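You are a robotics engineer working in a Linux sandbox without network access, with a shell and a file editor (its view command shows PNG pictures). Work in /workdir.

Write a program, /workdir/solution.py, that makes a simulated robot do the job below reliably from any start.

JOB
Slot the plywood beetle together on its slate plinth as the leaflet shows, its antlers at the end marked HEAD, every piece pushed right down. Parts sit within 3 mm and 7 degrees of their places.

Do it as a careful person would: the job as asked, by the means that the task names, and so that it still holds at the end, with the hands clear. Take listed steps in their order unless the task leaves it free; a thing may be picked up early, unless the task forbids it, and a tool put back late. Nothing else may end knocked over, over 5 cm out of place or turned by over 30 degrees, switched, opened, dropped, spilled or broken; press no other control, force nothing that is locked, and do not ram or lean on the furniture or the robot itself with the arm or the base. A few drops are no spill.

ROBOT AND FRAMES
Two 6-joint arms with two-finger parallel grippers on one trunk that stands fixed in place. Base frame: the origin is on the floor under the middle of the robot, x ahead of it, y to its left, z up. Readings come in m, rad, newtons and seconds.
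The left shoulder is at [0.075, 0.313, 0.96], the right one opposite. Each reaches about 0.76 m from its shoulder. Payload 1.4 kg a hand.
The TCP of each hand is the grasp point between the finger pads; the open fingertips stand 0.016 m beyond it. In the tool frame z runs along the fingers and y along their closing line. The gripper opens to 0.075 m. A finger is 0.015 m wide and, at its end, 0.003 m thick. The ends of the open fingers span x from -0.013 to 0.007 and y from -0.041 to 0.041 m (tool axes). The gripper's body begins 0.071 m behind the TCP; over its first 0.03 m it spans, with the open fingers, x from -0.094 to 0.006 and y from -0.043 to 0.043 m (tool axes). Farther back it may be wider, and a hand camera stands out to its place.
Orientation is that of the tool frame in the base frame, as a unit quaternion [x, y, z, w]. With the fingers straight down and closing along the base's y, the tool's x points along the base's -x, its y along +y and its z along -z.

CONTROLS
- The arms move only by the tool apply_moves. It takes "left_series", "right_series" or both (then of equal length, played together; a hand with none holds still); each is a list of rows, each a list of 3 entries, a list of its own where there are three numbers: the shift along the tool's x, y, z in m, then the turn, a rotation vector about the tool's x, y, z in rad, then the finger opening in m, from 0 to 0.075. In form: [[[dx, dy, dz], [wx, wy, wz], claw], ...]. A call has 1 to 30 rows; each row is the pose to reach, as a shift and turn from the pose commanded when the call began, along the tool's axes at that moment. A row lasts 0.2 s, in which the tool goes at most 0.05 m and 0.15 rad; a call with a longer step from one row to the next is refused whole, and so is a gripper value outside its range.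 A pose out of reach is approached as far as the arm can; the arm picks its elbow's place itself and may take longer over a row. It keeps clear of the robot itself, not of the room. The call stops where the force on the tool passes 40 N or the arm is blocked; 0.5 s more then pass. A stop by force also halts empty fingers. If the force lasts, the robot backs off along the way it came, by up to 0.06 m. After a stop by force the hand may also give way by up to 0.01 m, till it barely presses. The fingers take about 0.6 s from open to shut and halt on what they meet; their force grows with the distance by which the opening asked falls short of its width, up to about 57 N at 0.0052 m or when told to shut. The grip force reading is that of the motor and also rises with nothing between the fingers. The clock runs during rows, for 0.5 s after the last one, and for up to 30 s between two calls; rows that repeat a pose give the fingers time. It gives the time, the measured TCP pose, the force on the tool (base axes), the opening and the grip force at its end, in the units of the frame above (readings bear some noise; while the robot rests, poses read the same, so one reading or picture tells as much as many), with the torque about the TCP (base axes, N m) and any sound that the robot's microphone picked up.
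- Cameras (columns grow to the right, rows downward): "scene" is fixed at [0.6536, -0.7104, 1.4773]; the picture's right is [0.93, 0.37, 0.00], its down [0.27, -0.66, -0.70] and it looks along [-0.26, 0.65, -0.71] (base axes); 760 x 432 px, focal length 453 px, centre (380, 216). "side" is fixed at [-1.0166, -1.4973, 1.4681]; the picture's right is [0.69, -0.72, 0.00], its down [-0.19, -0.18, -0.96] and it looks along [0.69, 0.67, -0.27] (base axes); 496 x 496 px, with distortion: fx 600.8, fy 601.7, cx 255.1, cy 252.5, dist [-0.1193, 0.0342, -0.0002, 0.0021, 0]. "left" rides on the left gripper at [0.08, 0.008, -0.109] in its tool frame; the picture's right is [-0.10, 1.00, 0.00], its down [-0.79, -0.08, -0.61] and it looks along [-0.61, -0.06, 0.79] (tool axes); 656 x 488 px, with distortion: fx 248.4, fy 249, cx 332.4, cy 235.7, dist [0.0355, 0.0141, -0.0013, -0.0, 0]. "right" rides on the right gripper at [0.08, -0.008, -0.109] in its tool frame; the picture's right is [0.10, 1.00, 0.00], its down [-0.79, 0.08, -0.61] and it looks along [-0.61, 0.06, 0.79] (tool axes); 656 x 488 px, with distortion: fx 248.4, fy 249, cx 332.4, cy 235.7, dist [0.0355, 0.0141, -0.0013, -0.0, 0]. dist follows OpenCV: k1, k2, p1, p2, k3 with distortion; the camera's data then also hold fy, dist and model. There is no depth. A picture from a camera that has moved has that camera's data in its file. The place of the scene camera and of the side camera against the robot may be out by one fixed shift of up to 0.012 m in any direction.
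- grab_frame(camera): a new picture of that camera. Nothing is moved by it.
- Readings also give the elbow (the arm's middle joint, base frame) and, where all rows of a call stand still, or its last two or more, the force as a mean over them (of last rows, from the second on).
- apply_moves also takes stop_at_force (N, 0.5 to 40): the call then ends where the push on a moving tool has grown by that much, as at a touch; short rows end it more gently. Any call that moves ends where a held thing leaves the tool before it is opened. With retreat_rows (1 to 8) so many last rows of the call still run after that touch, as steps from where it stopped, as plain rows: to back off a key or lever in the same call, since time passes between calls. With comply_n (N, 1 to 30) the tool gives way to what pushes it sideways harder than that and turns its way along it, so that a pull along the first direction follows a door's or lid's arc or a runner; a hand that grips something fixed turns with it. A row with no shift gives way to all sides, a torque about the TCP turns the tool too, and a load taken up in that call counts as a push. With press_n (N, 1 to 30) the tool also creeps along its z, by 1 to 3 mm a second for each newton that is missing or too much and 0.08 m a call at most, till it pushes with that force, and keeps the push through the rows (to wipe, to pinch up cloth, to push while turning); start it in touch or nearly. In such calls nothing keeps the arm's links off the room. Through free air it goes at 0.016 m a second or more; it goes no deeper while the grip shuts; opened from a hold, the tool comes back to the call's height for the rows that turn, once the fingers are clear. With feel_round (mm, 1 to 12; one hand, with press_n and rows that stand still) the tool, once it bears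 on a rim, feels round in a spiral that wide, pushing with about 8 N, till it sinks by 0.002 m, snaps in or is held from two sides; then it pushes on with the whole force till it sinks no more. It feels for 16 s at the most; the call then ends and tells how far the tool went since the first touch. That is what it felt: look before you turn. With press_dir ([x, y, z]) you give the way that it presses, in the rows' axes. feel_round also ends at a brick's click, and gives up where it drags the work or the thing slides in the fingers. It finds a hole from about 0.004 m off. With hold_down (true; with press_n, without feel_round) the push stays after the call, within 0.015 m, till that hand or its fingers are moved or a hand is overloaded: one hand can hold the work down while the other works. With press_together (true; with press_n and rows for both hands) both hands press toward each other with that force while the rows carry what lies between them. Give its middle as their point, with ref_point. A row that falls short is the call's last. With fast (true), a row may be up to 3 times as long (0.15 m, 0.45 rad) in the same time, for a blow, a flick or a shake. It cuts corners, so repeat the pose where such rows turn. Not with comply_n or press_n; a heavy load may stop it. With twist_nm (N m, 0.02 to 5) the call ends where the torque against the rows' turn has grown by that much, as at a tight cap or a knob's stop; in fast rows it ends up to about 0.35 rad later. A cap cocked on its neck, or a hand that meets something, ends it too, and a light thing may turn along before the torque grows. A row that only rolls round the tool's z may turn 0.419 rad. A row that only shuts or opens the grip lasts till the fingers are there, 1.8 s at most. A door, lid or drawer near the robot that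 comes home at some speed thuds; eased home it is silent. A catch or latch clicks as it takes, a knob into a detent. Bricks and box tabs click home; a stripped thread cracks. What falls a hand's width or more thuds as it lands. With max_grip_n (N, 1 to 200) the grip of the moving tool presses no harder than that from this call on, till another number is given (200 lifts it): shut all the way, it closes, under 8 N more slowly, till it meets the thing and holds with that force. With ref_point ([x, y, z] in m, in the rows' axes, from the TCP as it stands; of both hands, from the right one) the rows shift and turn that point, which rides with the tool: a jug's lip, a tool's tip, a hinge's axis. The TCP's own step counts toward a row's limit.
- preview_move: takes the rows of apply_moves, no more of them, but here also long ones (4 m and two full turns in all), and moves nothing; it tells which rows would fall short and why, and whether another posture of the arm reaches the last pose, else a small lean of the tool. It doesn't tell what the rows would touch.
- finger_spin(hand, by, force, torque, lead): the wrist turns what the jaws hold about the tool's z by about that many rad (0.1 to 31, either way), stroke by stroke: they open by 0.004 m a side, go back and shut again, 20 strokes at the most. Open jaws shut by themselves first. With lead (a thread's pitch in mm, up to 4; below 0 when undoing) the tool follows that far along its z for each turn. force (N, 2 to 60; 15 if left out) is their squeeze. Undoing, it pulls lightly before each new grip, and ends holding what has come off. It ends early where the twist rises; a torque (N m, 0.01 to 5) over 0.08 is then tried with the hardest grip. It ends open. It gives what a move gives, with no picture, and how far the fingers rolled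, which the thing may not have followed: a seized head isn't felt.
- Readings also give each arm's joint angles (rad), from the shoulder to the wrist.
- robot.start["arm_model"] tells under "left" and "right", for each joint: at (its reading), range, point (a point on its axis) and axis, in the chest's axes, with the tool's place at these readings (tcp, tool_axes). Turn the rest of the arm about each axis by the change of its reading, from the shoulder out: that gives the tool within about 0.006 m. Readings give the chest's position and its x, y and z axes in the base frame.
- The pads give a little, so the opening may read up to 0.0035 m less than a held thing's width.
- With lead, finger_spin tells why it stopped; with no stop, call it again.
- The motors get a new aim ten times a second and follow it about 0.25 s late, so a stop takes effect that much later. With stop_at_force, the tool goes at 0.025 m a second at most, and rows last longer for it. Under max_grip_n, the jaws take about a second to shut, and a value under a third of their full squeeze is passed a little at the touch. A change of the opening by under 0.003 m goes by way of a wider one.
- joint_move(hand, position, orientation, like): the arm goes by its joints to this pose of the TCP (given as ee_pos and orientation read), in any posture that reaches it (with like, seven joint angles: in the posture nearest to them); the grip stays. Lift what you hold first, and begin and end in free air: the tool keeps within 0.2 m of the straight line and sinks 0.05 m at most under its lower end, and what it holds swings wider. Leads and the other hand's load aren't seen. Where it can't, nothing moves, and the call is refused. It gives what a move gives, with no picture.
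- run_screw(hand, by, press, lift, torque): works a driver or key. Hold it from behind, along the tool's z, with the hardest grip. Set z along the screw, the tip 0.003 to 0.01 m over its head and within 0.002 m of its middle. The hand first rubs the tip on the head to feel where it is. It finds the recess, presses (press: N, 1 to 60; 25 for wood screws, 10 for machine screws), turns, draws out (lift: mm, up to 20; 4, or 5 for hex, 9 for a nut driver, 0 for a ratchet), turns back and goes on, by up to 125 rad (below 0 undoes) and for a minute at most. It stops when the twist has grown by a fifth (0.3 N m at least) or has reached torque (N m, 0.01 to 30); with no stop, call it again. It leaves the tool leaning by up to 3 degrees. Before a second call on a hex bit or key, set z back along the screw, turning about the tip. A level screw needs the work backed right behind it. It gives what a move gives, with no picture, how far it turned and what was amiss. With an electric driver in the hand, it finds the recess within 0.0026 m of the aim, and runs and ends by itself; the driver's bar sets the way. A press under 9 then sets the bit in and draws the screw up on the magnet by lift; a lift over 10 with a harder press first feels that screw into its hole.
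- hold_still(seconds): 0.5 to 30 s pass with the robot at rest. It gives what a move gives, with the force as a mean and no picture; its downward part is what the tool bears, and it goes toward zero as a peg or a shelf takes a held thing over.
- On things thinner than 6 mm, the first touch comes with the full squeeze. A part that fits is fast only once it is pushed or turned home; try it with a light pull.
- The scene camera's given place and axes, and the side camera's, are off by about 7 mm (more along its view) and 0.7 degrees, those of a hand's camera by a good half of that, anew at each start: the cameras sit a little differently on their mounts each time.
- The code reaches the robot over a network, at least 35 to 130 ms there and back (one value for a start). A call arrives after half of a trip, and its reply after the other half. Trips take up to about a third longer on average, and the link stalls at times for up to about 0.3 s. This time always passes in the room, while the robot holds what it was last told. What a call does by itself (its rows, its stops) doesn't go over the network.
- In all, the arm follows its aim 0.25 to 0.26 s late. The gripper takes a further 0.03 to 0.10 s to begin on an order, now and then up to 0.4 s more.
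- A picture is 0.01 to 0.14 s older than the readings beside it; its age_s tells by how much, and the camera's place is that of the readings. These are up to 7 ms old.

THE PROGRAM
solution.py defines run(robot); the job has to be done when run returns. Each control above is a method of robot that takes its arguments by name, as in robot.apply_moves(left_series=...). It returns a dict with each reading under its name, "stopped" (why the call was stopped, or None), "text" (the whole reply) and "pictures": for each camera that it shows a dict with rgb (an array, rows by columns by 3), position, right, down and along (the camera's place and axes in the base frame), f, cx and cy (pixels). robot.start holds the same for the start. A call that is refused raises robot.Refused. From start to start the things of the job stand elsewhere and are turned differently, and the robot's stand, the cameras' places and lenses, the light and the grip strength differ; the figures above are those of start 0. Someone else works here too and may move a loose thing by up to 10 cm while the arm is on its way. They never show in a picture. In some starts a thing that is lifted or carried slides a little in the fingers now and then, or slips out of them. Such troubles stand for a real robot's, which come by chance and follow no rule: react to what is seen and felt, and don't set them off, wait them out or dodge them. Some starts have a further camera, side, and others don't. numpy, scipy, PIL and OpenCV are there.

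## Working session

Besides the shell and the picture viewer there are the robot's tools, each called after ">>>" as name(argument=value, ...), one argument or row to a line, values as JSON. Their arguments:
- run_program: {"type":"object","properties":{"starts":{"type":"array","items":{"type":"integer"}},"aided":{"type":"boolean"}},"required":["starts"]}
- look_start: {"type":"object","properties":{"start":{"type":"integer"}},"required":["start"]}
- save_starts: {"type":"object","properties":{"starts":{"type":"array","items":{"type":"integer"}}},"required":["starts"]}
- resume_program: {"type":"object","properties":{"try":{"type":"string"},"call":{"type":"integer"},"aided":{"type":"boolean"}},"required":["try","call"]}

Start 0 reads:
clock: 0.0
left_ee_pos: [0.3046, 0.5463, 0.9589]
left_orientation: [-0.002, 1.0, 0.01, 0.0]
left_ft_force: [-0.2, -0.5, -0.2]
left_wrist_torque: [0.0, -0.02, -0.03]
left_width: 0.0749
left_grip_force: 0.1
left_joint angles: [-0.7, 0.405, 0.0, 1.419, 1.304, 1.587, -0.696]
left_elbow: [0.155, 0.3801, 1.2031]
right_ee_pos: [0.2778, -0.4466, 0.9549]
right_orientation: [0.002, 1.0, -0.006, -0.003]
right_ft_force: [0.6, 0.3, 0.6]
right_wrist_torque: [-0.01, -0.01, 0.02]
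right_width: 0.0749
right_grip_force: 0.0
right_joint angles: [-0.503, 0.108, 0.0, 1.81, 1.22, 1.585, -0.501]
right_elbow: [0.1029, -0.323, 1.2222]
chest position: [0.0001, -0.0001, 0.9601]
chest axes: [[1.0, 0.0, 0.0], [0.0, 1.0, 0.0], [0.0, 0.0, 1.0]]
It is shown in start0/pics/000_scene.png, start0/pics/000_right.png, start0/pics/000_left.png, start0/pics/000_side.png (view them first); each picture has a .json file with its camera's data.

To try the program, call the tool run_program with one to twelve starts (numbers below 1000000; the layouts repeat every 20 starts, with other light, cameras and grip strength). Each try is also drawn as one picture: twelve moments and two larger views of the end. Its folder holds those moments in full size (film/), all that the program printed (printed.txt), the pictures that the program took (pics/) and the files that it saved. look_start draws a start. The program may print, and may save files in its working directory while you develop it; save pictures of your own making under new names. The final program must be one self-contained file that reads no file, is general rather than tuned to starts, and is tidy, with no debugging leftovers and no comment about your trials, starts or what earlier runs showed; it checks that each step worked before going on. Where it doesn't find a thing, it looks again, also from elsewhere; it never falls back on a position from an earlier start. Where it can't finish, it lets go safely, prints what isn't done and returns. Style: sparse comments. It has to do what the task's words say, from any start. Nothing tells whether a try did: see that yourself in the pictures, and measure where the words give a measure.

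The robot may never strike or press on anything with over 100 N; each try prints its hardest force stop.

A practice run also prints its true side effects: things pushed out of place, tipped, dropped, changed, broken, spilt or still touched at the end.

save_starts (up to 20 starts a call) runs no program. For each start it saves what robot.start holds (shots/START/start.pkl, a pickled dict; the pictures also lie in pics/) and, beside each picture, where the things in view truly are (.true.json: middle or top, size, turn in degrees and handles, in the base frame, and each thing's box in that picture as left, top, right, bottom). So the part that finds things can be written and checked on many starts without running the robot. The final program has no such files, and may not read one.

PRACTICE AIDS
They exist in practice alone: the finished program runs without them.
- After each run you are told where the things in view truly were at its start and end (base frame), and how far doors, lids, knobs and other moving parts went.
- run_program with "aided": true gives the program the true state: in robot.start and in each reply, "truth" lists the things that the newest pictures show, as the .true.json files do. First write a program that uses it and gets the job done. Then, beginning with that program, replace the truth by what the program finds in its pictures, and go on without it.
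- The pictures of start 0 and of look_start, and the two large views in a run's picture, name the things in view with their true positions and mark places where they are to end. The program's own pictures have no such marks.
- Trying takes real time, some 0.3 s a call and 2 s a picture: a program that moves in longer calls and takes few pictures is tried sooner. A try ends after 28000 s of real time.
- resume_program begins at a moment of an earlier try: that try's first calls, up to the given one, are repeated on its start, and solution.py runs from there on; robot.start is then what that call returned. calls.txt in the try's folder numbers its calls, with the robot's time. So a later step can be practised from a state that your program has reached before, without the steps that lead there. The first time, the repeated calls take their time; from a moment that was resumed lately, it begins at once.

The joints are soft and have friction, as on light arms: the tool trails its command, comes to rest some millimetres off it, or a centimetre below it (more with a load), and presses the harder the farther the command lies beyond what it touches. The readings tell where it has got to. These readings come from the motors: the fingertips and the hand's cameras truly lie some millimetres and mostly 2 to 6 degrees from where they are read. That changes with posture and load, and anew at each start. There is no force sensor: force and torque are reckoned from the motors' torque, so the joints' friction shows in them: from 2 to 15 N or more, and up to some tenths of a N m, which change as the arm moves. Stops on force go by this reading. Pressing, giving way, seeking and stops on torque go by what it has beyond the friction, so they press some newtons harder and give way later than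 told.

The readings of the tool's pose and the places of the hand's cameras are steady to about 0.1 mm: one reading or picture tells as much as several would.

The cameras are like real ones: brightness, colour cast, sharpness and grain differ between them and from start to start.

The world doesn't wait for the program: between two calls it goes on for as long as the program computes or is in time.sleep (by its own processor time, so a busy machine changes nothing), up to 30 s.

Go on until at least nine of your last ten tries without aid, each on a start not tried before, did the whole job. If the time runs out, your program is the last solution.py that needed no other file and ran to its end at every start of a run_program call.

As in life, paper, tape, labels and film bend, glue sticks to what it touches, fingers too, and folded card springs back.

```bash
cd /workdir; ls -laR . | head -50; nproc; free -g; python3 -c "import numpy, scipy, cv2, PIL; print(numpy.__version__, scipy.__version__, cv2.__version__, PIL.__version__)"; python3 --version; pip list 2>/dev/null
```

```text
.:
total 16
drwxr-xr-x  4 agent agent 4096 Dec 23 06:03 .
drwxr-xr-x 22 root  root  4096 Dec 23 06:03 ..
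drwxr-xr-x  2 agent agent 4096 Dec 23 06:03 pics
drwxr-xr-x  3 agent agent 4096 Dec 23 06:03 start0

./pics:
total 8
drwxr-xr-x 2 agent agent 4096 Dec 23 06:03 .
drwxr-xr-x 4 agent agent 4096 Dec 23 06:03 ..

./start0:
total 12
drwxr-xr-x 3 agent agent 4096 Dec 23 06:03 .
drwxr-xr-x 4 agent agent 4096 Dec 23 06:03 ..
drwxr-xr-x 2 agent agent 4096 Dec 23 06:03 pics

./start0/pics:
total 1712
drwxr-xr-x 2 agent agent   4096 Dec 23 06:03 .
drwxr-xr-x 3 agent agent   4096 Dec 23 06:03 ..
-rw-r--r-- 1 agent agent    274 Jan  1  1970 000_left.json
-rw-r--r-- 1 agent agent 394483 Jan  1  1970 000_left.png
-rw-r--r-- 1 agent agent    275 Jan  1  1970 000_right.json
-rw-r--r-- 1 agent agent 392743 Jan  1  1970 000_right.png
-rw-r--r-- 1 agent agent    197 Jan  1  1970 000_scene.json
-rw-r--r-- 1 agent agent 548758 Jan  1  1970 000_scene.png
-rw-r--r-- 1 agent agent    278 Jan  1  1970 000_side.json
-rw-r--r-- 1 agent agent 386111 Jan  1  1970 000_side.png
2
               total        used        free      shared  buff/cache   available
Mem:               3           0           3           0           0           3
Swap:              0           0           0
2.3.5 1.16.1 4.12.0 12.3.0
Python 3.13.15
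```

View /workdir/start0/pics/000_scene.png

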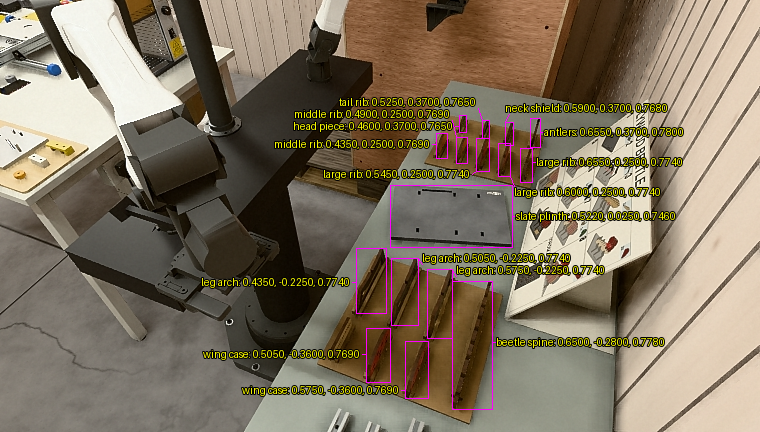

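View /workdir/start0/pics/000_right.png

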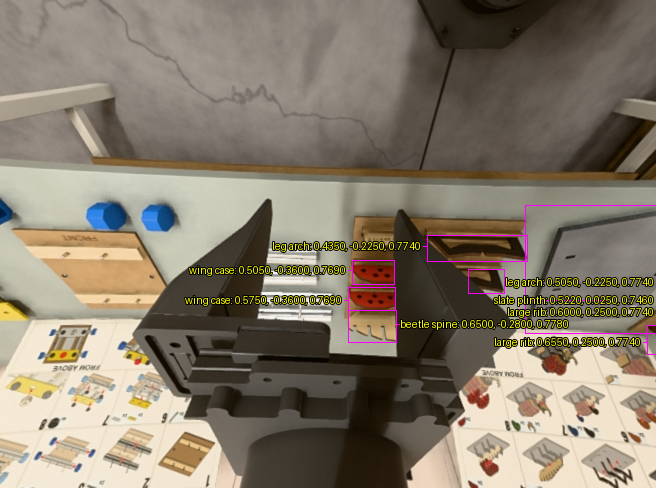

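View /workdir/start0/pics/000_left.png

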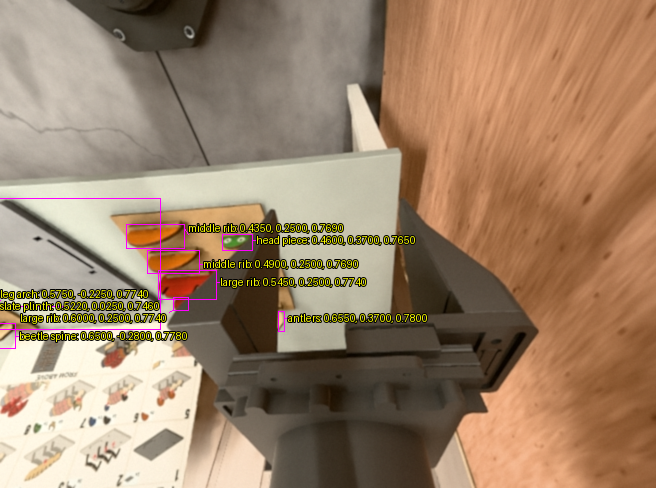

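View /workdir/start0/pics/000_side.png

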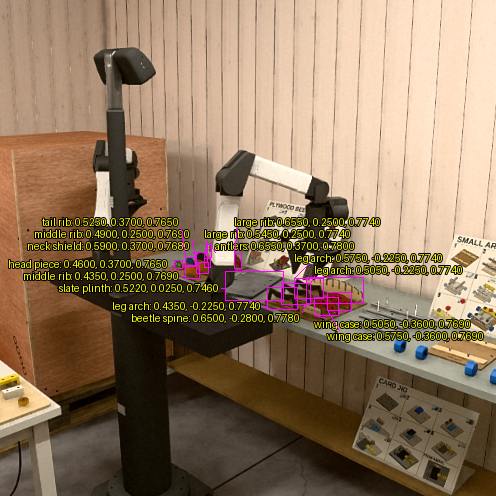

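>>> save_starts(
  starts=[0,1,2,3,4,5,6,7,8,9,10,11,12,13,14,15,16,17,18,19],
)

```text
shots/0: start.pkl, pics/000_scene.true.json, pics/000_right.true.json, pics/000_left.true.json, pics/000_side.true.json
shots/1: start.pkl, pics/000_scene.true.json, pics/000_right.true.json, pics/000_left.true.json, pics/000_side.true.json
shots/2: start.pkl, pics/000_scene.true.json, pics/000_right.true.json, pics/000_left.true.json, pics/000_side.true.json
shots/3: start.pkl, pics/000_scene.true.json, pics/000_right.true.json, pics/000_left.true.json, pics/000_side.true.json
shots/4: start.pkl, pics/000_scene.true.json, pics/000_right.true.json, pics/000_left.true.json, pics/000_side.true.json
shots/5: start.pkl, pics/000_scene.true.json, pics/000_right.true.json, pics/000_left.true.json, pics/000_side.true.json
shots/6: start.pkl, pics/000_scene.true.json, pics/000_right.true.json, pics/000_left.true.json, pics/000_side.true.json
shots/7: start.pkl, pics/000_scene.true.json, pics/000_right.true.json, pics/000_left.true.json, pics/000_side.true.json
shots/8: start.pkl, pics/000_scene.true.json, pics/000_right.true.json, pics/000_left.true.json, pics/000_side.true.json
shots/9: start.pkl, pics/000_scene.true.json, pics/000_right.true.json, pics/000_left.true.json, pics/000_side.true.json
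shots/10: start.pkl, pics/000_scene.true.json, pics/000_right.true.json, pics/000_left.true.json, pics/000_side.true.json
shots/11: start.pkl, pics/000_scene.true.json, pics/000_right.true.json, pics/000_left.true.json, pics/000_side.true.json
shots/12: start.pkl, pics/000_scene.true.json, pics/000_right.true.json, pics/000_left.true.json, pics/000_side.true.json
shots/13: start.pkl, pics/000_scene.true.json, pics/000_right.true.json, pics/000_left.true.json, pics/000_side.true.json
shots/14: start.pkl, pics/000_scene.true.json, pics/000_right.true.json, pics/000_left.true.json, pics/000_side.true.json
shots/15: start.pkl, pics/000_scene.true.json, pics/000_right.true.json, pics/000_left.true.json, pics/000_side.true.json
shots/16: start.pkl, pics/000_scene.true.json, pics/000_right.true.json, pics/000_left.true.json, pics/000_side.true.json
shots/17: start.pkl, pics/000_scene.true.json, pics/000_right.true.json, pics/000_left.true.json, pics/000_side.true.json
shots/18: start.pkl, pics/000_scene.true.json, pics/000_right.true.json, pics/000_left.true.json, pics/000_side.true.json
shots/19: start.pkl, pics/000_scene.true.json, pics/000_right.true.json, pics/000_left.true.json, pics/000_side.true.json
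```

```bash
cd /workdir; cat start0/pics/*.json; ls shots shots/0 shots/0/pics
```

```text
{"position": [0.2245, 0.5525, 1.0682], "right": [0.0932, 0.9954, 0.0207], "down": [0.7876, -0.0863, 0.6101], "along": [0.6091, -0.0406, -0.792], "f": 248.4, "cx": 332.4, "cy": 235.7, "fy": 249.0, "dist": [0.0355, 0.0141, -0.0013, -0.0, 0], "model": "radial", "age_s": 0.037}{"position": [0.1985, -0.4534, 1.065], "right": [-0.0949, 0.9954, -0.0126], "down": [0.7905, 0.0831, 0.6069], "along": [0.6051, 0.0476, -0.7947], "f": 248.4, "cx": 332.4, "cy": 235.7, "fy": 249.0, "dist": [0.0355, 0.0141, -0.0013, -0.0, 0], "model": "radial", "age_s": 0.027}{"position": [0.6536, -0.7104, 1.4773], "right": [0.9279, 0.3729, 0.0], "down": [0.2656, -0.6608, -0.702], "along": [-0.2618, 0.6513, -0.7122], "f": 452.6, "cx": 380.0, "cy": 216.0, "age_s": 0.068}{"position": [-1.0166, -1.4973, 1.4681], "right": [0.6937, -0.7203, 0.0], "down": [-0.191, -0.1839, -0.9642], "along": [0.6945, 0.6689, -0.2652], "f": 600.8, "cx": 255.1, "cy": 252.5, "fy": 601.7, "dist": [-0.1193, 0.0342, -0.0002, 0.0021, 0], "model": "radial", "age_s": 0.087}shots:
0
1
10
11
12
13
14
15
16
17
18
19
2
3
4
5
6
7
8
9

shots/0:
pics
start.pkl

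shots/0/pics:
000_left.json
000_left.png
000_left.true.json
000_right.json
000_right.png
000_right.true.json
000_scene.json
000_scene.png
000_scene.true.json
000_side.json
000_side.png
000_side.true.json
```

```bash
cd /workdir; python3 -c "
import json,pickle
d=json.load(open('shots/0/pics/000_scene.true.json'))
print(type(d))
for t in (d if isinstance(d,list) else d.items()): print(t)
s=pickle.load(open('shots/0/start.pkl','rb'))
for k,v in s.items():
    if k!='pictures': print(k,v)
for k,v in s['pictures'].items(): print(k,{a:(b if a!='rgb' else b.shape) for a,b in v.items()})
"
```

```text
<class 'dict'>
('time_s', 0.0)
('things', [{'name': 'slate plinth', 'centre': [0.522, 0.025, 0.746], 'size': [0.26, 0.17, 0.012], 'yaw': -163.0, 'tilt': 0, 'foot_top_z': [0.74, 0.752], 'box': [390, 185, 512, 247]}, {'name': 'leg arch', 'centre': [0.435, -0.225, 0.774], 'size': [0.134, 0.006, 0.057], 'yaw': -90.0, 'tilt': 0, 'foot_top_z': [0.746, 0.803], 'box': [356, 248, 386, 313]}, {'name': 'leg arch', 'centre': [0.505, -0.225, 0.774], 'size': [0.134, 0.006, 0.057], 'yaw': -90.0, 'tilt': 0, 'foot_top_z': [0.746, 0.803], 'box': [391, 258, 418, 325]}, {'name': 'leg arch', 'centre': [0.575, -0.225, 0.774], 'size': [0.134, 0.006, 0.057], 'yaw': -90.0, 'tilt': 0, 'foot_top_z': [0.746, 0.803], 'box': [427, 269, 452, 338]}, {'name': 'beetle spine', 'centre': [0.65, -0.28, 0.778], 'size': [0.252, 0.006, 0.064], 'yaw': -90.0, 'tilt': 0, 'foot_top_z': [0.746, 0.81], 'box': [452, 281, 492, 409]}, {'name': 'antlers', 'centre': [0.655, 0.37, 0.78], 'size': [0.074, 0.006, 0.069], 'yaw': -90.0, 'tilt': 0, 'foot_top_z': [0.746, 0.815], 'box': [530, 118, 540, 147]}, {'name': 'head piece', 'centre': [0.46, 0.37, 0.765], 'size': [0.048, 0.006, 0.038], 'yaw': -90.0, 'tilt': 0, 'foot_top_z': [0.746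, 0.784], 'box': [459, 115, 466, 132]}, {'name': 'neck shield', 'centre': [0.59, 0.37, 0.768], 'size': [0.072, 0.006, 0.045], 'yaw': -90.0, 'tilt': 0, 'foot_top_z': [0.746, 0.791], 'box': [505, 122, 513, 145]}, {'name': 'middle rib', 'centre': [0.435, 0.25, 0.769], 'size': [0.08, 0.006, 0.047], 'yaw': -90.0, 'tilt': 0, 'foot_top_z': [0.746, 0.793], 'box': [436, 133, 447, 158]}, {'name': 'large rib', 'centre': [0.545, 0.25, 0.774], 'size': [0.104, 0.006, 0.056], 'yaw': -90.0, 'tilt': 0, 'foot_top_z': [0.746, 0.802], 'box': [476, 138, 489, 171]}, {'name': 'large rib', 'centre': [0.6, 0.25, 0.774], 'size': [0.104, 0.006, 0.056], 'yaw': -90.0, 'tilt': 0, 'foot_top_z': [0.746, 0.802], 'box': [498, 143, 510, 176]}, {'name': 'large rib', 'centre': [0.655, 0.25, 0.774], 'size': [0.104, 0.006, 0.056], 'yaw': -90.0, 'tilt': 0, 'foot_top_z': [0.746, 0.802], 'box': [520, 148, 532, 182]}, {'name': 'middle rib', 'centre': [0.49, 0.25, 0.769], 'size': [0.08, 0.006, 0.047], 'yaw': -90.0, 'tilt': 0, 'foot_top_z': [0.746, 0.793], 'box': [456, 137, 467, 163]}, {'name': 'tail rib', 'centre': [0.525, 0.37, 0.765], 'size': [0.052, 0.006, 0.038], 'yaw': -90.0, 'tilt': 0, 'foot_top_z': [0.746, 0.784], 'box': [482, 120, 489, 138]}, {'name': 'wing case', 'centre': [0.505, -0.36, 0.769], 'size': [0.096, 0.006, 0.046], 'yaw': -90.0, 'tilt': 0, 'foot_top_z': [0.746, 0.792], 'box': [366, 328, 390, 382]}, {'name': 'wing case', 'centre': [0.575, -0.36, 0.769], 'size': [0.096, 0.006, 0.046], 'yaw': -90.0, 'tilt': 0, 'foot_top_z': [0.746, 0.792], 'box': [405, 341, 428, 398]}])
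stopped None
text clock: 0.0
left_ee_pos: [0.3046, 0.5463, 0.9589]
left_orientation: [-0.002, 1.0, 0.01, 0.0]
left_ft_force: [-0.2, -0.5, -0.2]
left_wrist_torque: [0.0, -0.02, -0.03]
left_width: 0.0749
left_grip_force: 0.1
left_joint angles: [-0.7, 0.405, 0.0, 1.419, 1.304, 1.587, -0.696]
left_elbow: [0.155, 0.3801, 1.2031]
right_ee_pos: [0.2778, -0.4466, 0.9549]
right_orientation: [0.002, 1.0, -0.006, -0.003]
right_ft_force: [0.6, 0.3, 0.6]
right_wrist_torque: [-0.01, -0.01, 0.02]
right_width: 0.0749
right_grip_force: 0.0
right_joint angles: [-0.503, 0.108, 0.0, 1.81, 1.22, 1.585, -0.501]
right_elbow: [0.1029, -0.323, 1.2222]
chest position: [0.0001, -0.0001, 0.9601]
chest axes: [[1.0, 0.0, 0.0], [0.0, 1.0, 0.0], [0.0, 0.0, 1.0]]
clock 0.0
left_ee_pos [0.3046, 0.5463, 0.9589]
left_orientation [-0.002, 1.0, 0.01, 0.0]
left_ft_force [-0.2, -0.5, -0.2]
left_wrist_torque [0.0, -0.02, -0.03]
left_width 0.0749
left_grip_force 0.1
left_joint angles [-0.7, 0.405, 0.0, 1.419, 1.304, 1.587, -0.696]
left_elbow [0.155, 0.3801, 1.2031]
right_ee_pos [0.2778, -0.4466, 0.9549]
right_orientation [0.002, 1.0, -0.006, -0.003]
right_ft_force [0.6, 0.3, 0.6]
right_wrist_torque [-0.01, -0.01, 0.02]
right_width 0.0749
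right_grip_force 0.0
right_joint angles [-0.503, 0.108, 0.0, 1.81, 1.22, 1.585, -0.501]
right_elbow [0.1029, -0.323, 1.2222]
chest position [0.0001, -0.0001, 0.9601]
chest axes [[1.0, 0.0, 0.0], [0.0, 1.0, 0.0], [0.0, 0.0, 1.0]]
arm_model {'left': {'at': [-0.7004, 0.40492, 0.0, 1.41983, 1.30289, 1.5865, -0.69621], 'range': [[-2.58309, 3.01942], [-1.53589, 2.05949], [0.0, 0.0], [0.03491, 3.05433], [-1.53589, 1.53589], [0.03491, 3.10669], [-2.05949, 2.05949]], 'point': [[0.06, 0.3, -0.0409], [0.0753, 0.3129, 0.0], [0.0753, 0.3129, 0.0], [0.1548, 0.3799, 0.2427], [0.3477, 0.5424, 0.2392], [0.3787, 0.5686, 0.1658], [0.3485, 0.5439, 0.1299]], 'axis': [[0.0, 0.0, -1.0], [-0.6445, 0.7646, 0.0], [0.0, 0.0, 0.0], [-0.6445, 0.7646, 0.0], [-0.6445, 0.7646, 0.0], [0.7646, 0.6444, 0.014], [-0.0006, -0.021, 0.9998]], 'slides': [False, False, False, False, False, False, False], 'tcp': [0.3046, 0.5464, -0.0011], 'tool_axes': [[-1.0, -0.0042, -0.0007], [-0.0042, 0.9998, 0.021], [0.0006, 0.021, -0.9998]]}, 'right': {'at': [-0.503, 0.10891, 0.0, 1.81078, 1.21964, 1.58424, -0.50021], 'range': [[-2.58309, 3.01942], [-1.53589, 2.05949], [0.0, 0.0], [0.03491, 3.05433], [-1.53589, 1.53589], [0.03491, 3.10669], [-2.05949, 2.05949]], 'point': [[0.06, -0.3, -0.0409], [0.0775, -0.3096, 0.0], [0.0775, -0.3096, 0.0], [0.1027, -0.3235, 0.2624], [0.3224, -0.4444, 0.2351], [0.3571, -0.4635, 0.1611], [0.3224, -0.4449, 0.1258]], 'axis': [[0.0, 0.0, 1.0], [0.4821, 0.8761, 0.0], [0.0, 0.0, 0.0], [0.4821, 0.8761, 0.0], [0.4821, 0.8761, 0.0], [-0.8761, 0.4821, -0.0023], [-0.0045, -0.0129, -0.9999]], 'slides': [False, False, False, False, False, False, False], 'tcp': [0.2778, -0.4465, -0.005], 'tool_axes': [[-1.0, 0.0029, 0.0044], [0.0028, 0.9999, -0.0129], [-0.0045, -0.0129, -0.9999]]}}
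scene {'position': array([ 0.6536, -0.7104,  1.4773]), 'right': array([0.9279, 0.3729, 0.    ]), 'down': array([ 0.2656, -0.6608, -0.702 ]), 'along': array([-0.2618,  0.6513, -0.7122]), 'f': 452.6, 'cx': 380.0, 'cy': 216.0, 'age_s': 0.068, 'rgb': (432, 760, 3)}
right {'position': array([ 0.1985, -0.4534,  1.065 ]), 'right': array([-0.0949,  0.9954, -0.0126]), 'down': array([0.7905, 0.0831, 0.6069]), 'along': array([ 0.6051,  0.0476, -0.7947]), 'f': 248.4, 'cx': 332.4, 'cy': 235.7, 'fy': 249.0, 'dist': array([ 0.0355,  0.0141, -0.0013, -0.    ,  0.    ]), 'model': 'radial', 'age_s': 0.027, 'rgb': (488, 656, 3)}
left {'position': array([0.2245, 0.5525, 1.0682]), 'right': array([0.0932, 0.9954, 0.0207]), 'down': array([ 0.7876, -0.0863,  0.6101]), 'along': array([ 0.6091, -0.0406, -0.792 ]), 'f': 248.4, 'cx': 332.4, 'cy': 235.7, 'fy': 249.0, 'dist': array([ 0.0355,  0.0141, -0.0013, -0.    ,  0.    ]), 'model': 'radial', 'age_s': 0.037, 'rgb': (488, 656, 3)}
side {'position': array([-1.0166, -1.4973,  1.4681]), 'right': array([ 0.6937, -0.7203,  0.    ]), 'down': array([-0.191 , -0.1839, -0.9642]), 'along': array([ 0.6945,  0.6689, -0.2652]), 'f': 600.8, 'cx': 255.1, 'cy': 252.5, 'fy': 601.7, 'dist': array([-0.1193,  0.0342, -0.0002,  0.0021,  0.    ]), 'model': 'radial', 'age_s': 0.087, 'rgb': (496, 496, 3)}
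```

```bash
cd /workdir; python3 -c "
import cv2,numpy as np
ims=[cv2.imread(f'shots/{i}/pics/000_scene.png') for i in range(20)]
print([i.shape for i in ims])
for k in range(0,20,6):
    s=[cv2.resize(i,(760,432)) for i in ims[k:k+6]]
    while len(s)<6: s.append(np.zeros_like(s[0]))
    cv2.imwrite(f'pics/m{k}.png',np.vstack([np.hstack(s[j:j+2]) for j in (0,2,4)]))
"
```

```text
[(432, 760, 3), (432, 760, 3), (432, 760, 3), (432, 760, 3), (432, 760, 3), (432, 760, 3), (432, 760, 3), (432, 760, 3), (432, 760, 3), (432, 760, 3), (432, 760, 3), (432, 760, 3), (432, 760, 3), (432, 760, 3), (432, 760, 3), (432, 760, 3), (432, 760, 3), (432, 760, 3), (432, 760, 3), (432, 760, 3)]
```

View /workdir/pics/m0.png

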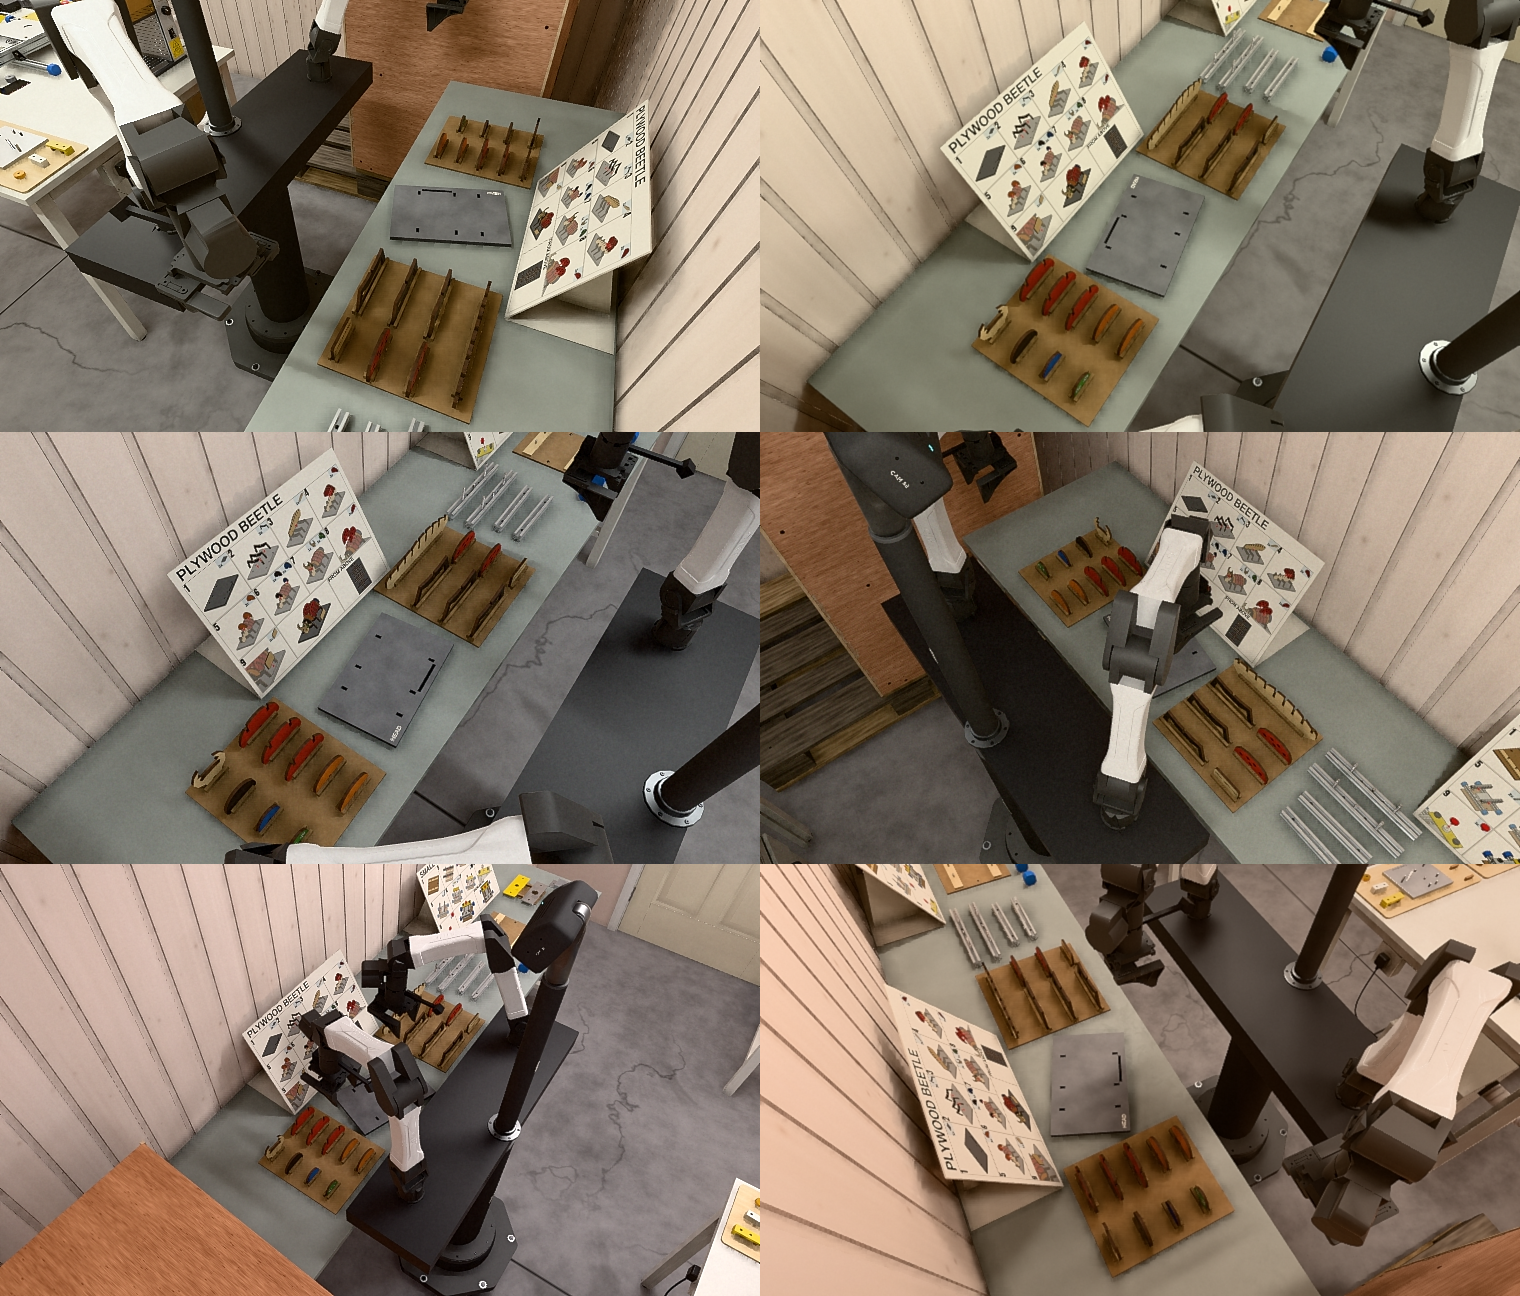

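```bash
cd /workdir; python3 -c "
import json,pickle,glob
for i in range(20):
    T={}
    for f in glob.glob(f'shots/{i}/pics/*.true.json'):
        for t in json.load(open(f))['things']:
            T[(t['name'],tuple(t['centre']))]=t
    s=pickle.load(open(f'shots/{i}/start.pkl','rb'))
    print('---',i,len(T),s['left_ee_pos'],s['right_ee_pos'],s['left_orientation'],s['right_orientation'],s['chest position'],list(s['pictures']), s['pictures']['scene']['position'], s['pictures']['right']['f'],s['pictures']['left']['f'])
    for k in sorted(T):
        t=T[k]
        if i<3 or t['name'] in ('slate plinth','beetle spine','antlers'): print('   ',t['name'],t['centre'],t['size'],t['yaw'],t['tilt'],[a for a in t if a not in ('name','centre','size','yaw','tilt','box','foot_top_z')])
"
```

```text
--- 0 16 [0.3046, 0.5463, 0.9589] [0.2778, -0.4466, 0.9549] [-0.002, 1.0, 0.01, 0.0] [0.002, 1.0, -0.006, -0.003] [0.0001, -0.0001, 0.9601] ['scene', 'right', 'left', 'side'] [ 0.6536 -0.7104  1.4773] 248.4 248.4
    antlers [0.655, 0.37, 0.78] [0.074, 0.006, 0.069] -90.0 0 []
    beetle spine [0.65, -0.28, 0.778] [0.252, 0.006, 0.064] -90.0 0 []
    head piece [0.46, 0.37, 0.765] [0.048, 0.006, 0.038] -90.0 0 []
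    large rib [0.545, 0.25, 0.774] [0.104, 0.006, 0.056] -90.0 0 []
    large rib [0.6, 0.25, 0.774] [0.104, 0.006, 0.056] -90.0 0 []
    large rib [0.655, 0.25, 0.774] [0.104, 0.006, 0.056] -90.0 0 []
    leg arch [0.435, -0.225, 0.774] [0.134, 0.006, 0.057] -90.0 0 []
    leg arch [0.505, -0.225, 0.774] [0.134, 0.006, 0.057] -90.0 0 []
    leg arch [0.575, -0.225, 0.774] [0.134, 0.006, 0.057] -90.0 0 []
    middle rib [0.435, 0.25, 0.769] [0.08, 0.006, 0.047] -90.0 0 []
    middle rib [0.49, 0.25, 0.769] [0.08, 0.006, 0.047] -90.0 0 []
    neck shield [0.59, 0.37, 0.768] [0.072, 0.006, 0.045] -90.0 0 []
    slate plinth [0.522, 0.025, 0.746] [0.26, 0.17, 0.012] -163.0 0 []
    tail rib [0.525, 0.37, 0.765] [0.052, 0.006, 0.038] -90.0 0 []
    wing case [0.505, -0.36, 0.769] [0.096, 0.006, 0.046] -90.0 0 []
    wing case [0.575, -0.36, 0.769] [0.096, 0.006, 0.046] -90.0 0 []
--- 1 16 [0.3269, 0.5226, 0.9591] [0.3261, -0.5237, 0.9573] [-0.001, 1.0, 0.008, 0.002] [0.002, 1.0, -0.009, 0.002] [0.0, 0.0001, 0.9601] ['scene', 'right', 'left', 'side'] [0.2087 0.4959 1.7087] 248.4 248.4
    antlers [0.655, 0.32, 0.78] [0.074, 0.006, 0.069] -90.0 0 []
    beetle spine [0.65, -0.33, 0.778] [0.252, 0.006, 0.064] -90.0 0 []
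    head piece [0.46, 0.32, 0.765] [0.048, 0.006, 0.038] -90.0 0 []
    large rib [0.545, 0.2, 0.774] [0.104, 0.006, 0.056] -90.0 0 []
    large rib [0.6, 0.2, 0.774] [0.104, 0.006, 0.056] -90.0 0 []
    large rib [0.655, 0.2, 0.774] [0.104, 0.006, 0.056] -90.0 0 []
    leg arch [0.435, -0.275, 0.774] [0.134, 0.006, 0.057] -90.0 0 []
    leg arch [0.505, -0.275, 0.774] [0.134, 0.006, 0.057] -90.0 0 []
    leg arch [0.575, -0.275, 0.774] [0.134, 0.006, 0.057] -90.0 0 []
    middle rib [0.435, 0.2, 0.769] [0.08, 0.006, 0.047] -90.0 0 []
    middle rib [0.49, 0.2, 0.769] [0.08, 0.006, 0.047] -90.0 0 []
    neck shield [0.59, 0.32, 0.768] [0.072, 0.006, 0.045] -90.0 0 []
    slate plinth [0.534, -0.021, 0.746] [0.26, 0.17, 0.012] 101.0 0 []
    tail rib [0.525, 0.32, 0.765] [0.052, 0.006, 0.038] -90.0 0 []
    wing case [0.505, -0.41, 0.769] [0.096, 0.006, 0.046] -90.0 0 []
    wing case [0.575, -0.41, 0.769] [0.096, 0.006, 0.046] -90.0 0 []
--- 2 16 [0.2472, 0.4816, 0.9772] [0.2781, -0.4446, 0.9542] [-0.003, 1.0, 0.006, 0.001] [0.003, 1.0, -0.006, -0.003] [-0.0, -0.0, 0.96] ['scene', 'right', 'left', 'side'] [0.1617 0.4874 1.6828] 248.4 248.4
    antlers [0.605, 0.37, 0.78] [0.074, 0.006, 0.069] -90.0 0 []
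    beetle spine [0.6, -0.28, 0.778] [0.252, 0.006, 0.064] -90.0 0 []
    head piece [0.41, 0.37, 0.765] [0.048, 0.006, 0.038] -90.0 0 []
    large rib [0.495, 0.25, 0.774] [0.104, 0.006, 0.056] -90.0 0 []
    large rib [0.55, 0.25, 0.774] [0.104, 0.006, 0.056] -90.0 0 []
    large rib [0.605, 0.25, 0.774] [0.104, 0.006, 0.056] -90.0 0 []
    leg arch [0.385, -0.225, 0.774] [0.134, 0.006, 0.057] -90.0 0 []
    leg arch [0.455, -0.225, 0.774] [0.134, 0.006, 0.057] -90.0 0 []
    leg arch [0.525, -0.225, 0.774] [0.134, 0.006, 0.057] -90.0 0 []
    middle rib [0.385, 0.25, 0.769] [0.08, 0.006, 0.047] -90.0 0 []
    middle rib [0.44, 0.25, 0.769] [0.08, 0.006, 0.047] -90.0 0 []
    neck shield [0.54, 0.37, 0.768] [0.072, 0.006, 0.045] -90.0 0 []
    slate plinth [0.474, 0.017, 0.746] [0.26, 0.17, 0.012] -83.0 0 []
    tail rib [0.475, 0.37, 0.765] [0.052, 0.006, 0.038] -90.0 0 []
    wing case [0.455, -0.36, 0.769] [0.096, 0.006, 0.046] -90.0 0 []
    wing case [0.525, -0.36, 0.769] [0.096, 0.006, 0.046] -90.0 0 []
--- 3 16 [0.2447, 0.4843, 0.9823] [0.3178, -0.0999, 0.977] [-0.003, 1.0, 0.009, -0.001] [-0.003, 1.0, 0.005, 0.0] [-0.0001, -0.0, 0.9601] ['scene', 'right', 'left', 'side'] [-0.137  -0.6096  1.9238] 248.4 248.4
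    antlers [0.505, 0.37, 0.78] [0.074, 0.006, 0.069] -90.0 0 []
    beetle spine [0.5, -0.28, 0.778] [0.252, 0.006, 0.064] -90.0 0 []
    slate plinth [0.405, 0.01, 0.746] [0.26, 0.17, 0.012] -100.0 0 []
--- 4 16 [0.3296, 0.2106, 0.9578] [0.3229, -0.0799, 0.9568] [0.002, 1.0, 0.002, -0.009] [-0.003, 1.0, 0.005, -0.001] [-0.0, 0.0002, 0.9601] ['scene', 'right', 'left', 'side'] [-0.2286  0.883   2.2168] 248.4 248.4
    antlers [0.455, 0.37, 0.78] [0.074, 0.006, 0.069] -90.0 0 []
    beetle spine [0.45, -0.28, 0.778] [0.252, 0.006, 0.064] -90.0 0 []
    slate plinth [0.319, 0.029, 0.746] [0.26, 0.17, 0.012] 70.0 0 []
--- 5 16 [0.2623, 0.4597, 0.9929] [0.3172, -0.1069, 0.9561] [-0.001, 1.0, 0.006, -0.003] [-0.002, 1.0, -0.001, 0.004] [-0.0, 0.0, 0.96] ['scene', 'right', 'left', 'side'] [0.6481 0.4905 1.6738] 248.4 248.4
    antlers [0.605, 0.32, 0.78] [0.074, 0.006, 0.069] -90.0 0 []
    beetle spine [0.6, -0.33, 0.778] [0.252, 0.006, 0.064] -90.0 0 []
    slate plinth [0.495, -0.029, 0.746] [0.26, 0.17, 0.012] -113.0 0 []
--- 6 16 [0.3179, 0.238, 0.9555] [0.2696, -0.0489, 0.9971] [0.0, 1.0, 0.008, 0.002] [-0.003, 1.0, -0.001, 0.005] [0.0001, 0.0002, 0.9599] ['scene', 'right', 'left', 'side'] [ 0.4808 -0.6289  1.4803] 248.4 248.4
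    antlers [0.505, 0.42, 0.78] [0.074, 0.006, 0.069] -90.0 0 []
    beetle spine [0.5, -0.23, 0.778] [0.252, 0.006, 0.064] -90.0 0 []
    slate plinth [0.377, 0.069, 0.746] [0.26, 0.17, 0.012] -87.0 0 []
--- 7 16 [0.2205, 0.5037, 1.0147] [0.2698, -0.0484, 0.9584] [-0.001, 1.0, 0.004, 0.0] [-0.003, 1.0, 0.002, 0.005] [0.0, 0.0001, 0.9601] ['scene', 'right', 'left', 'side'] [0.4556 0.6796 1.594 ] 248.4 248.4
    antlers [0.605, 0.42, 0.78] [0.074, 0.006, 0.069] -90.0 0 []
    beetle spine [0.6, -0.23, 0.778] [0.252, 0.006, 0.064] -90.0 0 []
    slate plinth [0.469, 0.128, 0.746] [0.26, 0.17, 0.012] 171.0 0 []
--- 8 16 [0.2637, 0.4597, 1.0154] [0.3447, -0.1915, 0.956] [-0.004, 1.0, 0.008, -0.001] [-0.002, 1.0, 0.004, 0.001] [0.0001, 0.0001, 0.96] ['scene', 'right', 'left', 'side'] [0.5487 0.7021 1.5356] 248.4 248.4
    antlers [0.605, 0.32, 0.78] [0.074, 0.006, 0.069] -90.0 0 []
    beetle spine [0.6, -0.33, 0.778] [0.252, 0.006, 0.064] -90.0 0 []
    slate plinth [0.491, -0.039, 0.746] [0.26, 0.17, 0.012] -80.0 0 []
--- 9 16 [0.2279, 0.5027, 0.9892] [0.292, -0.4211, 0.9952] [-0.003, 1.0, 0.008, -0.003] [0.002, 1.0, -0.007, 0.0] [0.0001, -0.0001, 0.9602] ['scene', 'right', 'left', 'side'] [0.7122 0.5675 1.6345] 248.4 248.4
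    antlers [0.605, 0.42, 0.78] [0.074, 0.006, 0.069] -90.0 0 []
    beetle spine [0.6, -0.23, 0.778] [0.252, 0.006, 0.064] -90.0 0 []
    slate plinth [0.49, 0.071, 0.746] [0.26, 0.17, 0.012] -114.0 0 []
--- 10 16 [0.2789, 0.5702, 0.9578] [0.2688, -0.0552, 0.9581] [-0.003, 1.0, 0.009, -0.003] [-0.003, 1.0, 0.002, 0.006] [-0.0, 0.0, 0.9598] ['scene', 'right', 'left', 'side'] [-0.2665 -0.528   1.8127] 248.4 248.4
    antlers [0.605, 0.42, 0.78] [0.074, 0.006, 0.069] -90.0 0 []
    beetle spine [0.6, -0.23, 0.778] [0.252, 0.006, 0.064] -90.0 0 []
    slate plinth [0.47, 0.051, 0.746] [0.26, 0.17, 0.012] 31.0 0 []
--- 11 16 [0.3457, 0.191, 0.9567] [0.317, -0.093, 0.9573] [0.0, 1.0, 0.0, 0.0] [-0.003, 1.0, -0.001, -0.008] [0.0001, 0.0, 0.9599] ['scene', 'right', 'left', 'side'] [ 0.6679 -0.8774  1.7493] 248.4 248.4
    antlers [0.555, 0.37, 0.78] [0.074, 0.006, 0.069] -90.0 0 []
    beetle spine [0.55, -0.28, 0.778] [0.252, 0.006, 0.064] -90.0 0 []
    slate plinth [0.419, 0.044, 0.746] [0.26, 0.17, 0.012] 26.0 0 []
--- 12 16 [0.2277, 0.4943, 1.0133] [0.288, -0.4235, 1.0001] [-0.002, 1.0, 0.008, 0.001] [0.003, 1.0, -0.006, -0.003] [0.0, -0.0001, 0.9599] ['scene', 'right', 'left', 'side'] [0.1449 0.8065 1.9268] 248.4 248.4
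    antlers [0.655, 0.42, 0.78] [0.074, 0.006, 0.069] -90.0 0 []
    beetle spine [0.65, -0.23, 0.778] [0.252, 0.006, 0.064] -90.0 0 []
    slate plinth [0.548, 0.075, 0.746] [0.26, 0.17, 0.012] -99.0 0 []
--- 13 16 [0.2721, 0.5784, 0.9567] [0.2914, -0.4141, 0.9548] [-0.002, 1.0, 0.008, 0.0] [0.002, 1.0, -0.005, -0.005] [-0.0001, -0.0, 0.9598] ['scene', 'right', 'left', 'side'] [ 0.6284 -0.3857  1.6784] 248.4 248.4
    antlers [0.555, 0.42, 0.78] [0.074, 0.006, 0.069] -90.0 0 []
    beetle spine [0.55, -0.23, 0.778] [0.252, 0.006, 0.064] -90.0 0 []
    slate plinth [0.468, 0.078, 0.746] [0.26, 0.17, 0.012] -91.0 0 []
--- 14 16 [0.354, 0.1761, 0.9573] [0.2676, -0.0569, 1.0089] [0.002, 1.0, 0.005, 0.0] [-0.004, 1.0, -0.001, 0.004] [-0.0001, -0.0001, 0.96] ['scene', 'right', 'left', 'side'] [ 0.4385 -0.6897  1.4757] 248.4 248.4
    antlers [0.505, 0.37, 0.78] [0.074, 0.006, 0.069] -90.0 0 []
    beetle spine [0.5, -0.28, 0.778] [0.252, 0.006, 0.064] -90.0 0 []
    slate plinth [0.392, 0.005, 0.746] [0.26, 0.17, 0.012] -93.0 0 []
--- 15 16 [0.2838, 0.1739, 0.9958] [0.2573, -0.0873, 0.9926] [0.0, 1.0, 0.0, -0.004] [-0.002, 1.0, 0.005, -0.001] [-0.0, 0.0001, 0.9599] ['scene', 'right', 'left', 'side'] [ 0.5491 -0.8695  1.7908] 248.4 248.4
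    antlers [0.555, 0.37, 0.78] [0.074, 0.006, 0.069] -90.0 0 []
    beetle spine [0.55, -0.28, 0.778] [0.252, 0.006, 0.064] -90.0 0 []
    slate plinth [0.426, 0.015, 0.746] [0.26, 0.17, 0.012] -88.0 0 []
--- 16 16 [0.2706, 0.4545, 0.9547] [0.2542, -0.4704, 1.0081] [0.0, 1.0, 0.004, -0.003] [0.003, 1.0, -0.007, 0.0] [-0.0, -0.0001, 0.9599] ['scene', 'right', 'left', 'side'] [ 0.5603 -0.8545  1.8683] 248.4 248.4
    antlers [0.605, 0.32, 0.78] [0.074, 0.006, 0.069] -90.0 0 []
    beetle spine [0.6, -0.33, 0.778] [0.252, 0.006, 0.064] -90.0 0 []
    slate plinth [0.478, -0.094, 0.746] [0.26, 0.17, 0.012] -178.0 0 []
--- 17 16 [0.2605, 0.4693, 0.9567] [0.3489, -0.1819, 0.9567] [-0.002, 1.0, 0.005, -0.007] [-0.001, 1.0, 0.003, -0.002] [-0.0, -0.0001, 0.9599] ['scene', 'right', 'left', 'side'] [0.65   0.6895 1.514 ] 248.4 248.4
    antlers [0.605, 0.32, 0.78] [0.074, 0.006, 0.069] -90.0 0 []
    beetle spine [0.6, -0.33, 0.778] [0.252, 0.006, 0.064] -90.0 0 []
    slate plinth [0.467, 0.003, 0.746] [0.26, 0.17, 0.012] -177.0 0 []
--- 18 16 [0.3729, 0.2085, 0.9568] [0.2646, -0.0645, 0.9794] [0.001, 1.0, 0.006, 0.002] [-0.003, 1.0, 0.004, -0.001] [-0.0001, -0.0, 0.9599] ['scene', 'right', 'left', 'side'] [ 0.6237 -0.5318  1.5912] 248.4 248.4
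    antlers [0.555, 0.37, 0.78] [0.074, 0.006, 0.069] -90.0 0 []
    beetle spine [0.55, -0.28, 0.778] [0.252, 0.006, 0.064] -90.0 0 []
    slate plinth [0.39, 0.008, 0.746] [0.26, 0.17, 0.012] -93.0 0 []
--- 19 16 [0.243, 0.485, 0.9909] [0.2792, -0.437, 0.954] [-0.002, 1.0, 0.008, -0.002] [0.001, 1.0, -0.004, -0.002] [-0.0, -0.0001, 0.9599] ['scene', 'right', 'left', 'side'] [0.4043 0.7498 1.5144] 248.4 248.4
    antlers [0.655, 0.37, 0.78] [0.074, 0.006, 0.069] -90.0 0 []
    beetle spine [0.65, -0.28, 0.778] [0.252, 0.006, 0.064] -90.0 0 []
    slate plinth [0.522, 0.07, 0.746] [0.26, 0.17, 0.012] -165.0 0 []
```

>>> look_start(
  start=2,
)

```text
clock: 0.0
left_ee_pos: [0.2472, 0.4816, 0.9772]
left_orientation: [-0.003, 1.0, 0.006, 0.001]
left_ft_force: [0.7, 0.4, -0.2]
left_wrist_torque: [0.0, 0.01, -0.01]
left_width: 0.0751
left_grip_force: 0.1
left_joint angles: [-0.661, 0.075, 0.0, 1.758, 1.3, 1.58, -0.656]
left_elbow: [0.0922, 0.3241, 1.2228]
right_ee_pos: [0.2781, -0.4446, 0.9542]
right_orientation: [0.003, 1.0, -0.006, -0.003]
right_ft_force: [1.0, 0.6, 0.9]
right_wrist_torque: [-0.03, -0.01, 0.05]
right_width: 0.0751
right_grip_force: 0.1
right_joint angles: [-0.497, 0.108, 0.0, 1.815, 1.216, 1.583, -0.49]
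right_elbow: [0.1017, -0.3229, 1.2221]
chest position: [-0.0, -0.0, 0.96]
chest axes: [[1.0, 0.0, 0.0], [0.0, 1.0, 0.0], [0.0, 0.0, 1.0]]
pictures: runs/002_start2/pics/000_scene.png, runs/002_start2/pics/000_right.png, runs/002_start2/pics/000_left.png, runs/002_start2/pics/000_side.png
```

```bash
cd /workdir; mkdir -p dev; cat > dev/geo.py <<'EOF'
import numpy as np, pickle, json, cv2
def cam(start,name): return pickle.load(open(f'/workdir/shots/{start}/start.pkl','rb'))['pictures'][name]
def ray(c,u,v):
    d=c['right']*(u-c['cx'])/c['f']+c['down']*(v-c['cy'])/c.get('fy',c['f'])+c['along']
    return np.array(c['position']),d/np.linalg.norm(d)
def onz(c,u,v,z):
    o,d=ray(c,u,v); return o+d*(z-o[2])/d[2]
def tri(rs):
    A=np.zeros((3,3));b=np.zeros(3)
    for o,d in rs:
        M=np.eye(3)-np.outer(d,d);A+=M;b+=M@o
    return np.linalg.solve(A,b)
EOF
python3 -c "
import sys; sys.path.insert(0,'dev')
from geo import *
c0=cam(0,'scene');c2=cam(2,'scene')
print(onz(c0,507,318,.74), onz(c2,262,698-432,.74), onz(c2,387,563-432,.74))
o,d=ray(c2,333,448-432); o=o+[.05,0,0]
print(tri([ray(c0,651,253),(o,d)]))
o,d=ray(c2,166,567-432); o=o+[.05,0,0]
print(tri([ray(c0,647,100),(o,d)]))
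for p in [(317,365),(471,424),(503,293),(374,257),(424,162),(531,188),(546,135),(446,115),(452,81),(612,432),(247,430)]: print(p,onz(c0,*p,.746))
im=cv2.imread('shots/2/pics/000_scene.png')
cv2.imwrite('pics/a.png',cv2.resize(im[0:432,140:580],None,fx=3,fy=3,interpolation=cv2.INTER_CUBIC))
"
```

```text
[ 0.70309166 -0.19621197  0.74      ] [0.65083476 0.20386012 0.74      ] [ 0.65813667 -0.22936739  0.74      ]
[ 0.8391481  -0.21500841  1.00782973]
[0.84627122 0.19859348 1.01509662]
(317, 365) [ 0.41829373 -0.41436757  0.746     ]
(471, 424) [ 0.68669106 -0.4117549   0.746     ]
(503, 293) [ 0.68486561 -0.14741795  0.746     ]
(374, 257) [ 0.41789929 -0.15754002  0.746     ]
(424, 162) [0.41704715 0.18142616 0.746     ]
(531, 188) [0.6878725  0.18254005 0.746     ]
(546, 135) [0.69223961 0.41956431 0.746     ]
(446, 115) [0.40907237 0.41264171 0.746     ]
(452, 81) [0.37229769 0.60981574 0.746     ]
(612, 432) [ 0.89144262 -0.34232528  0.746     ]
(247, 430) [ 0.36721568 -0.549814    0.746     ]
```

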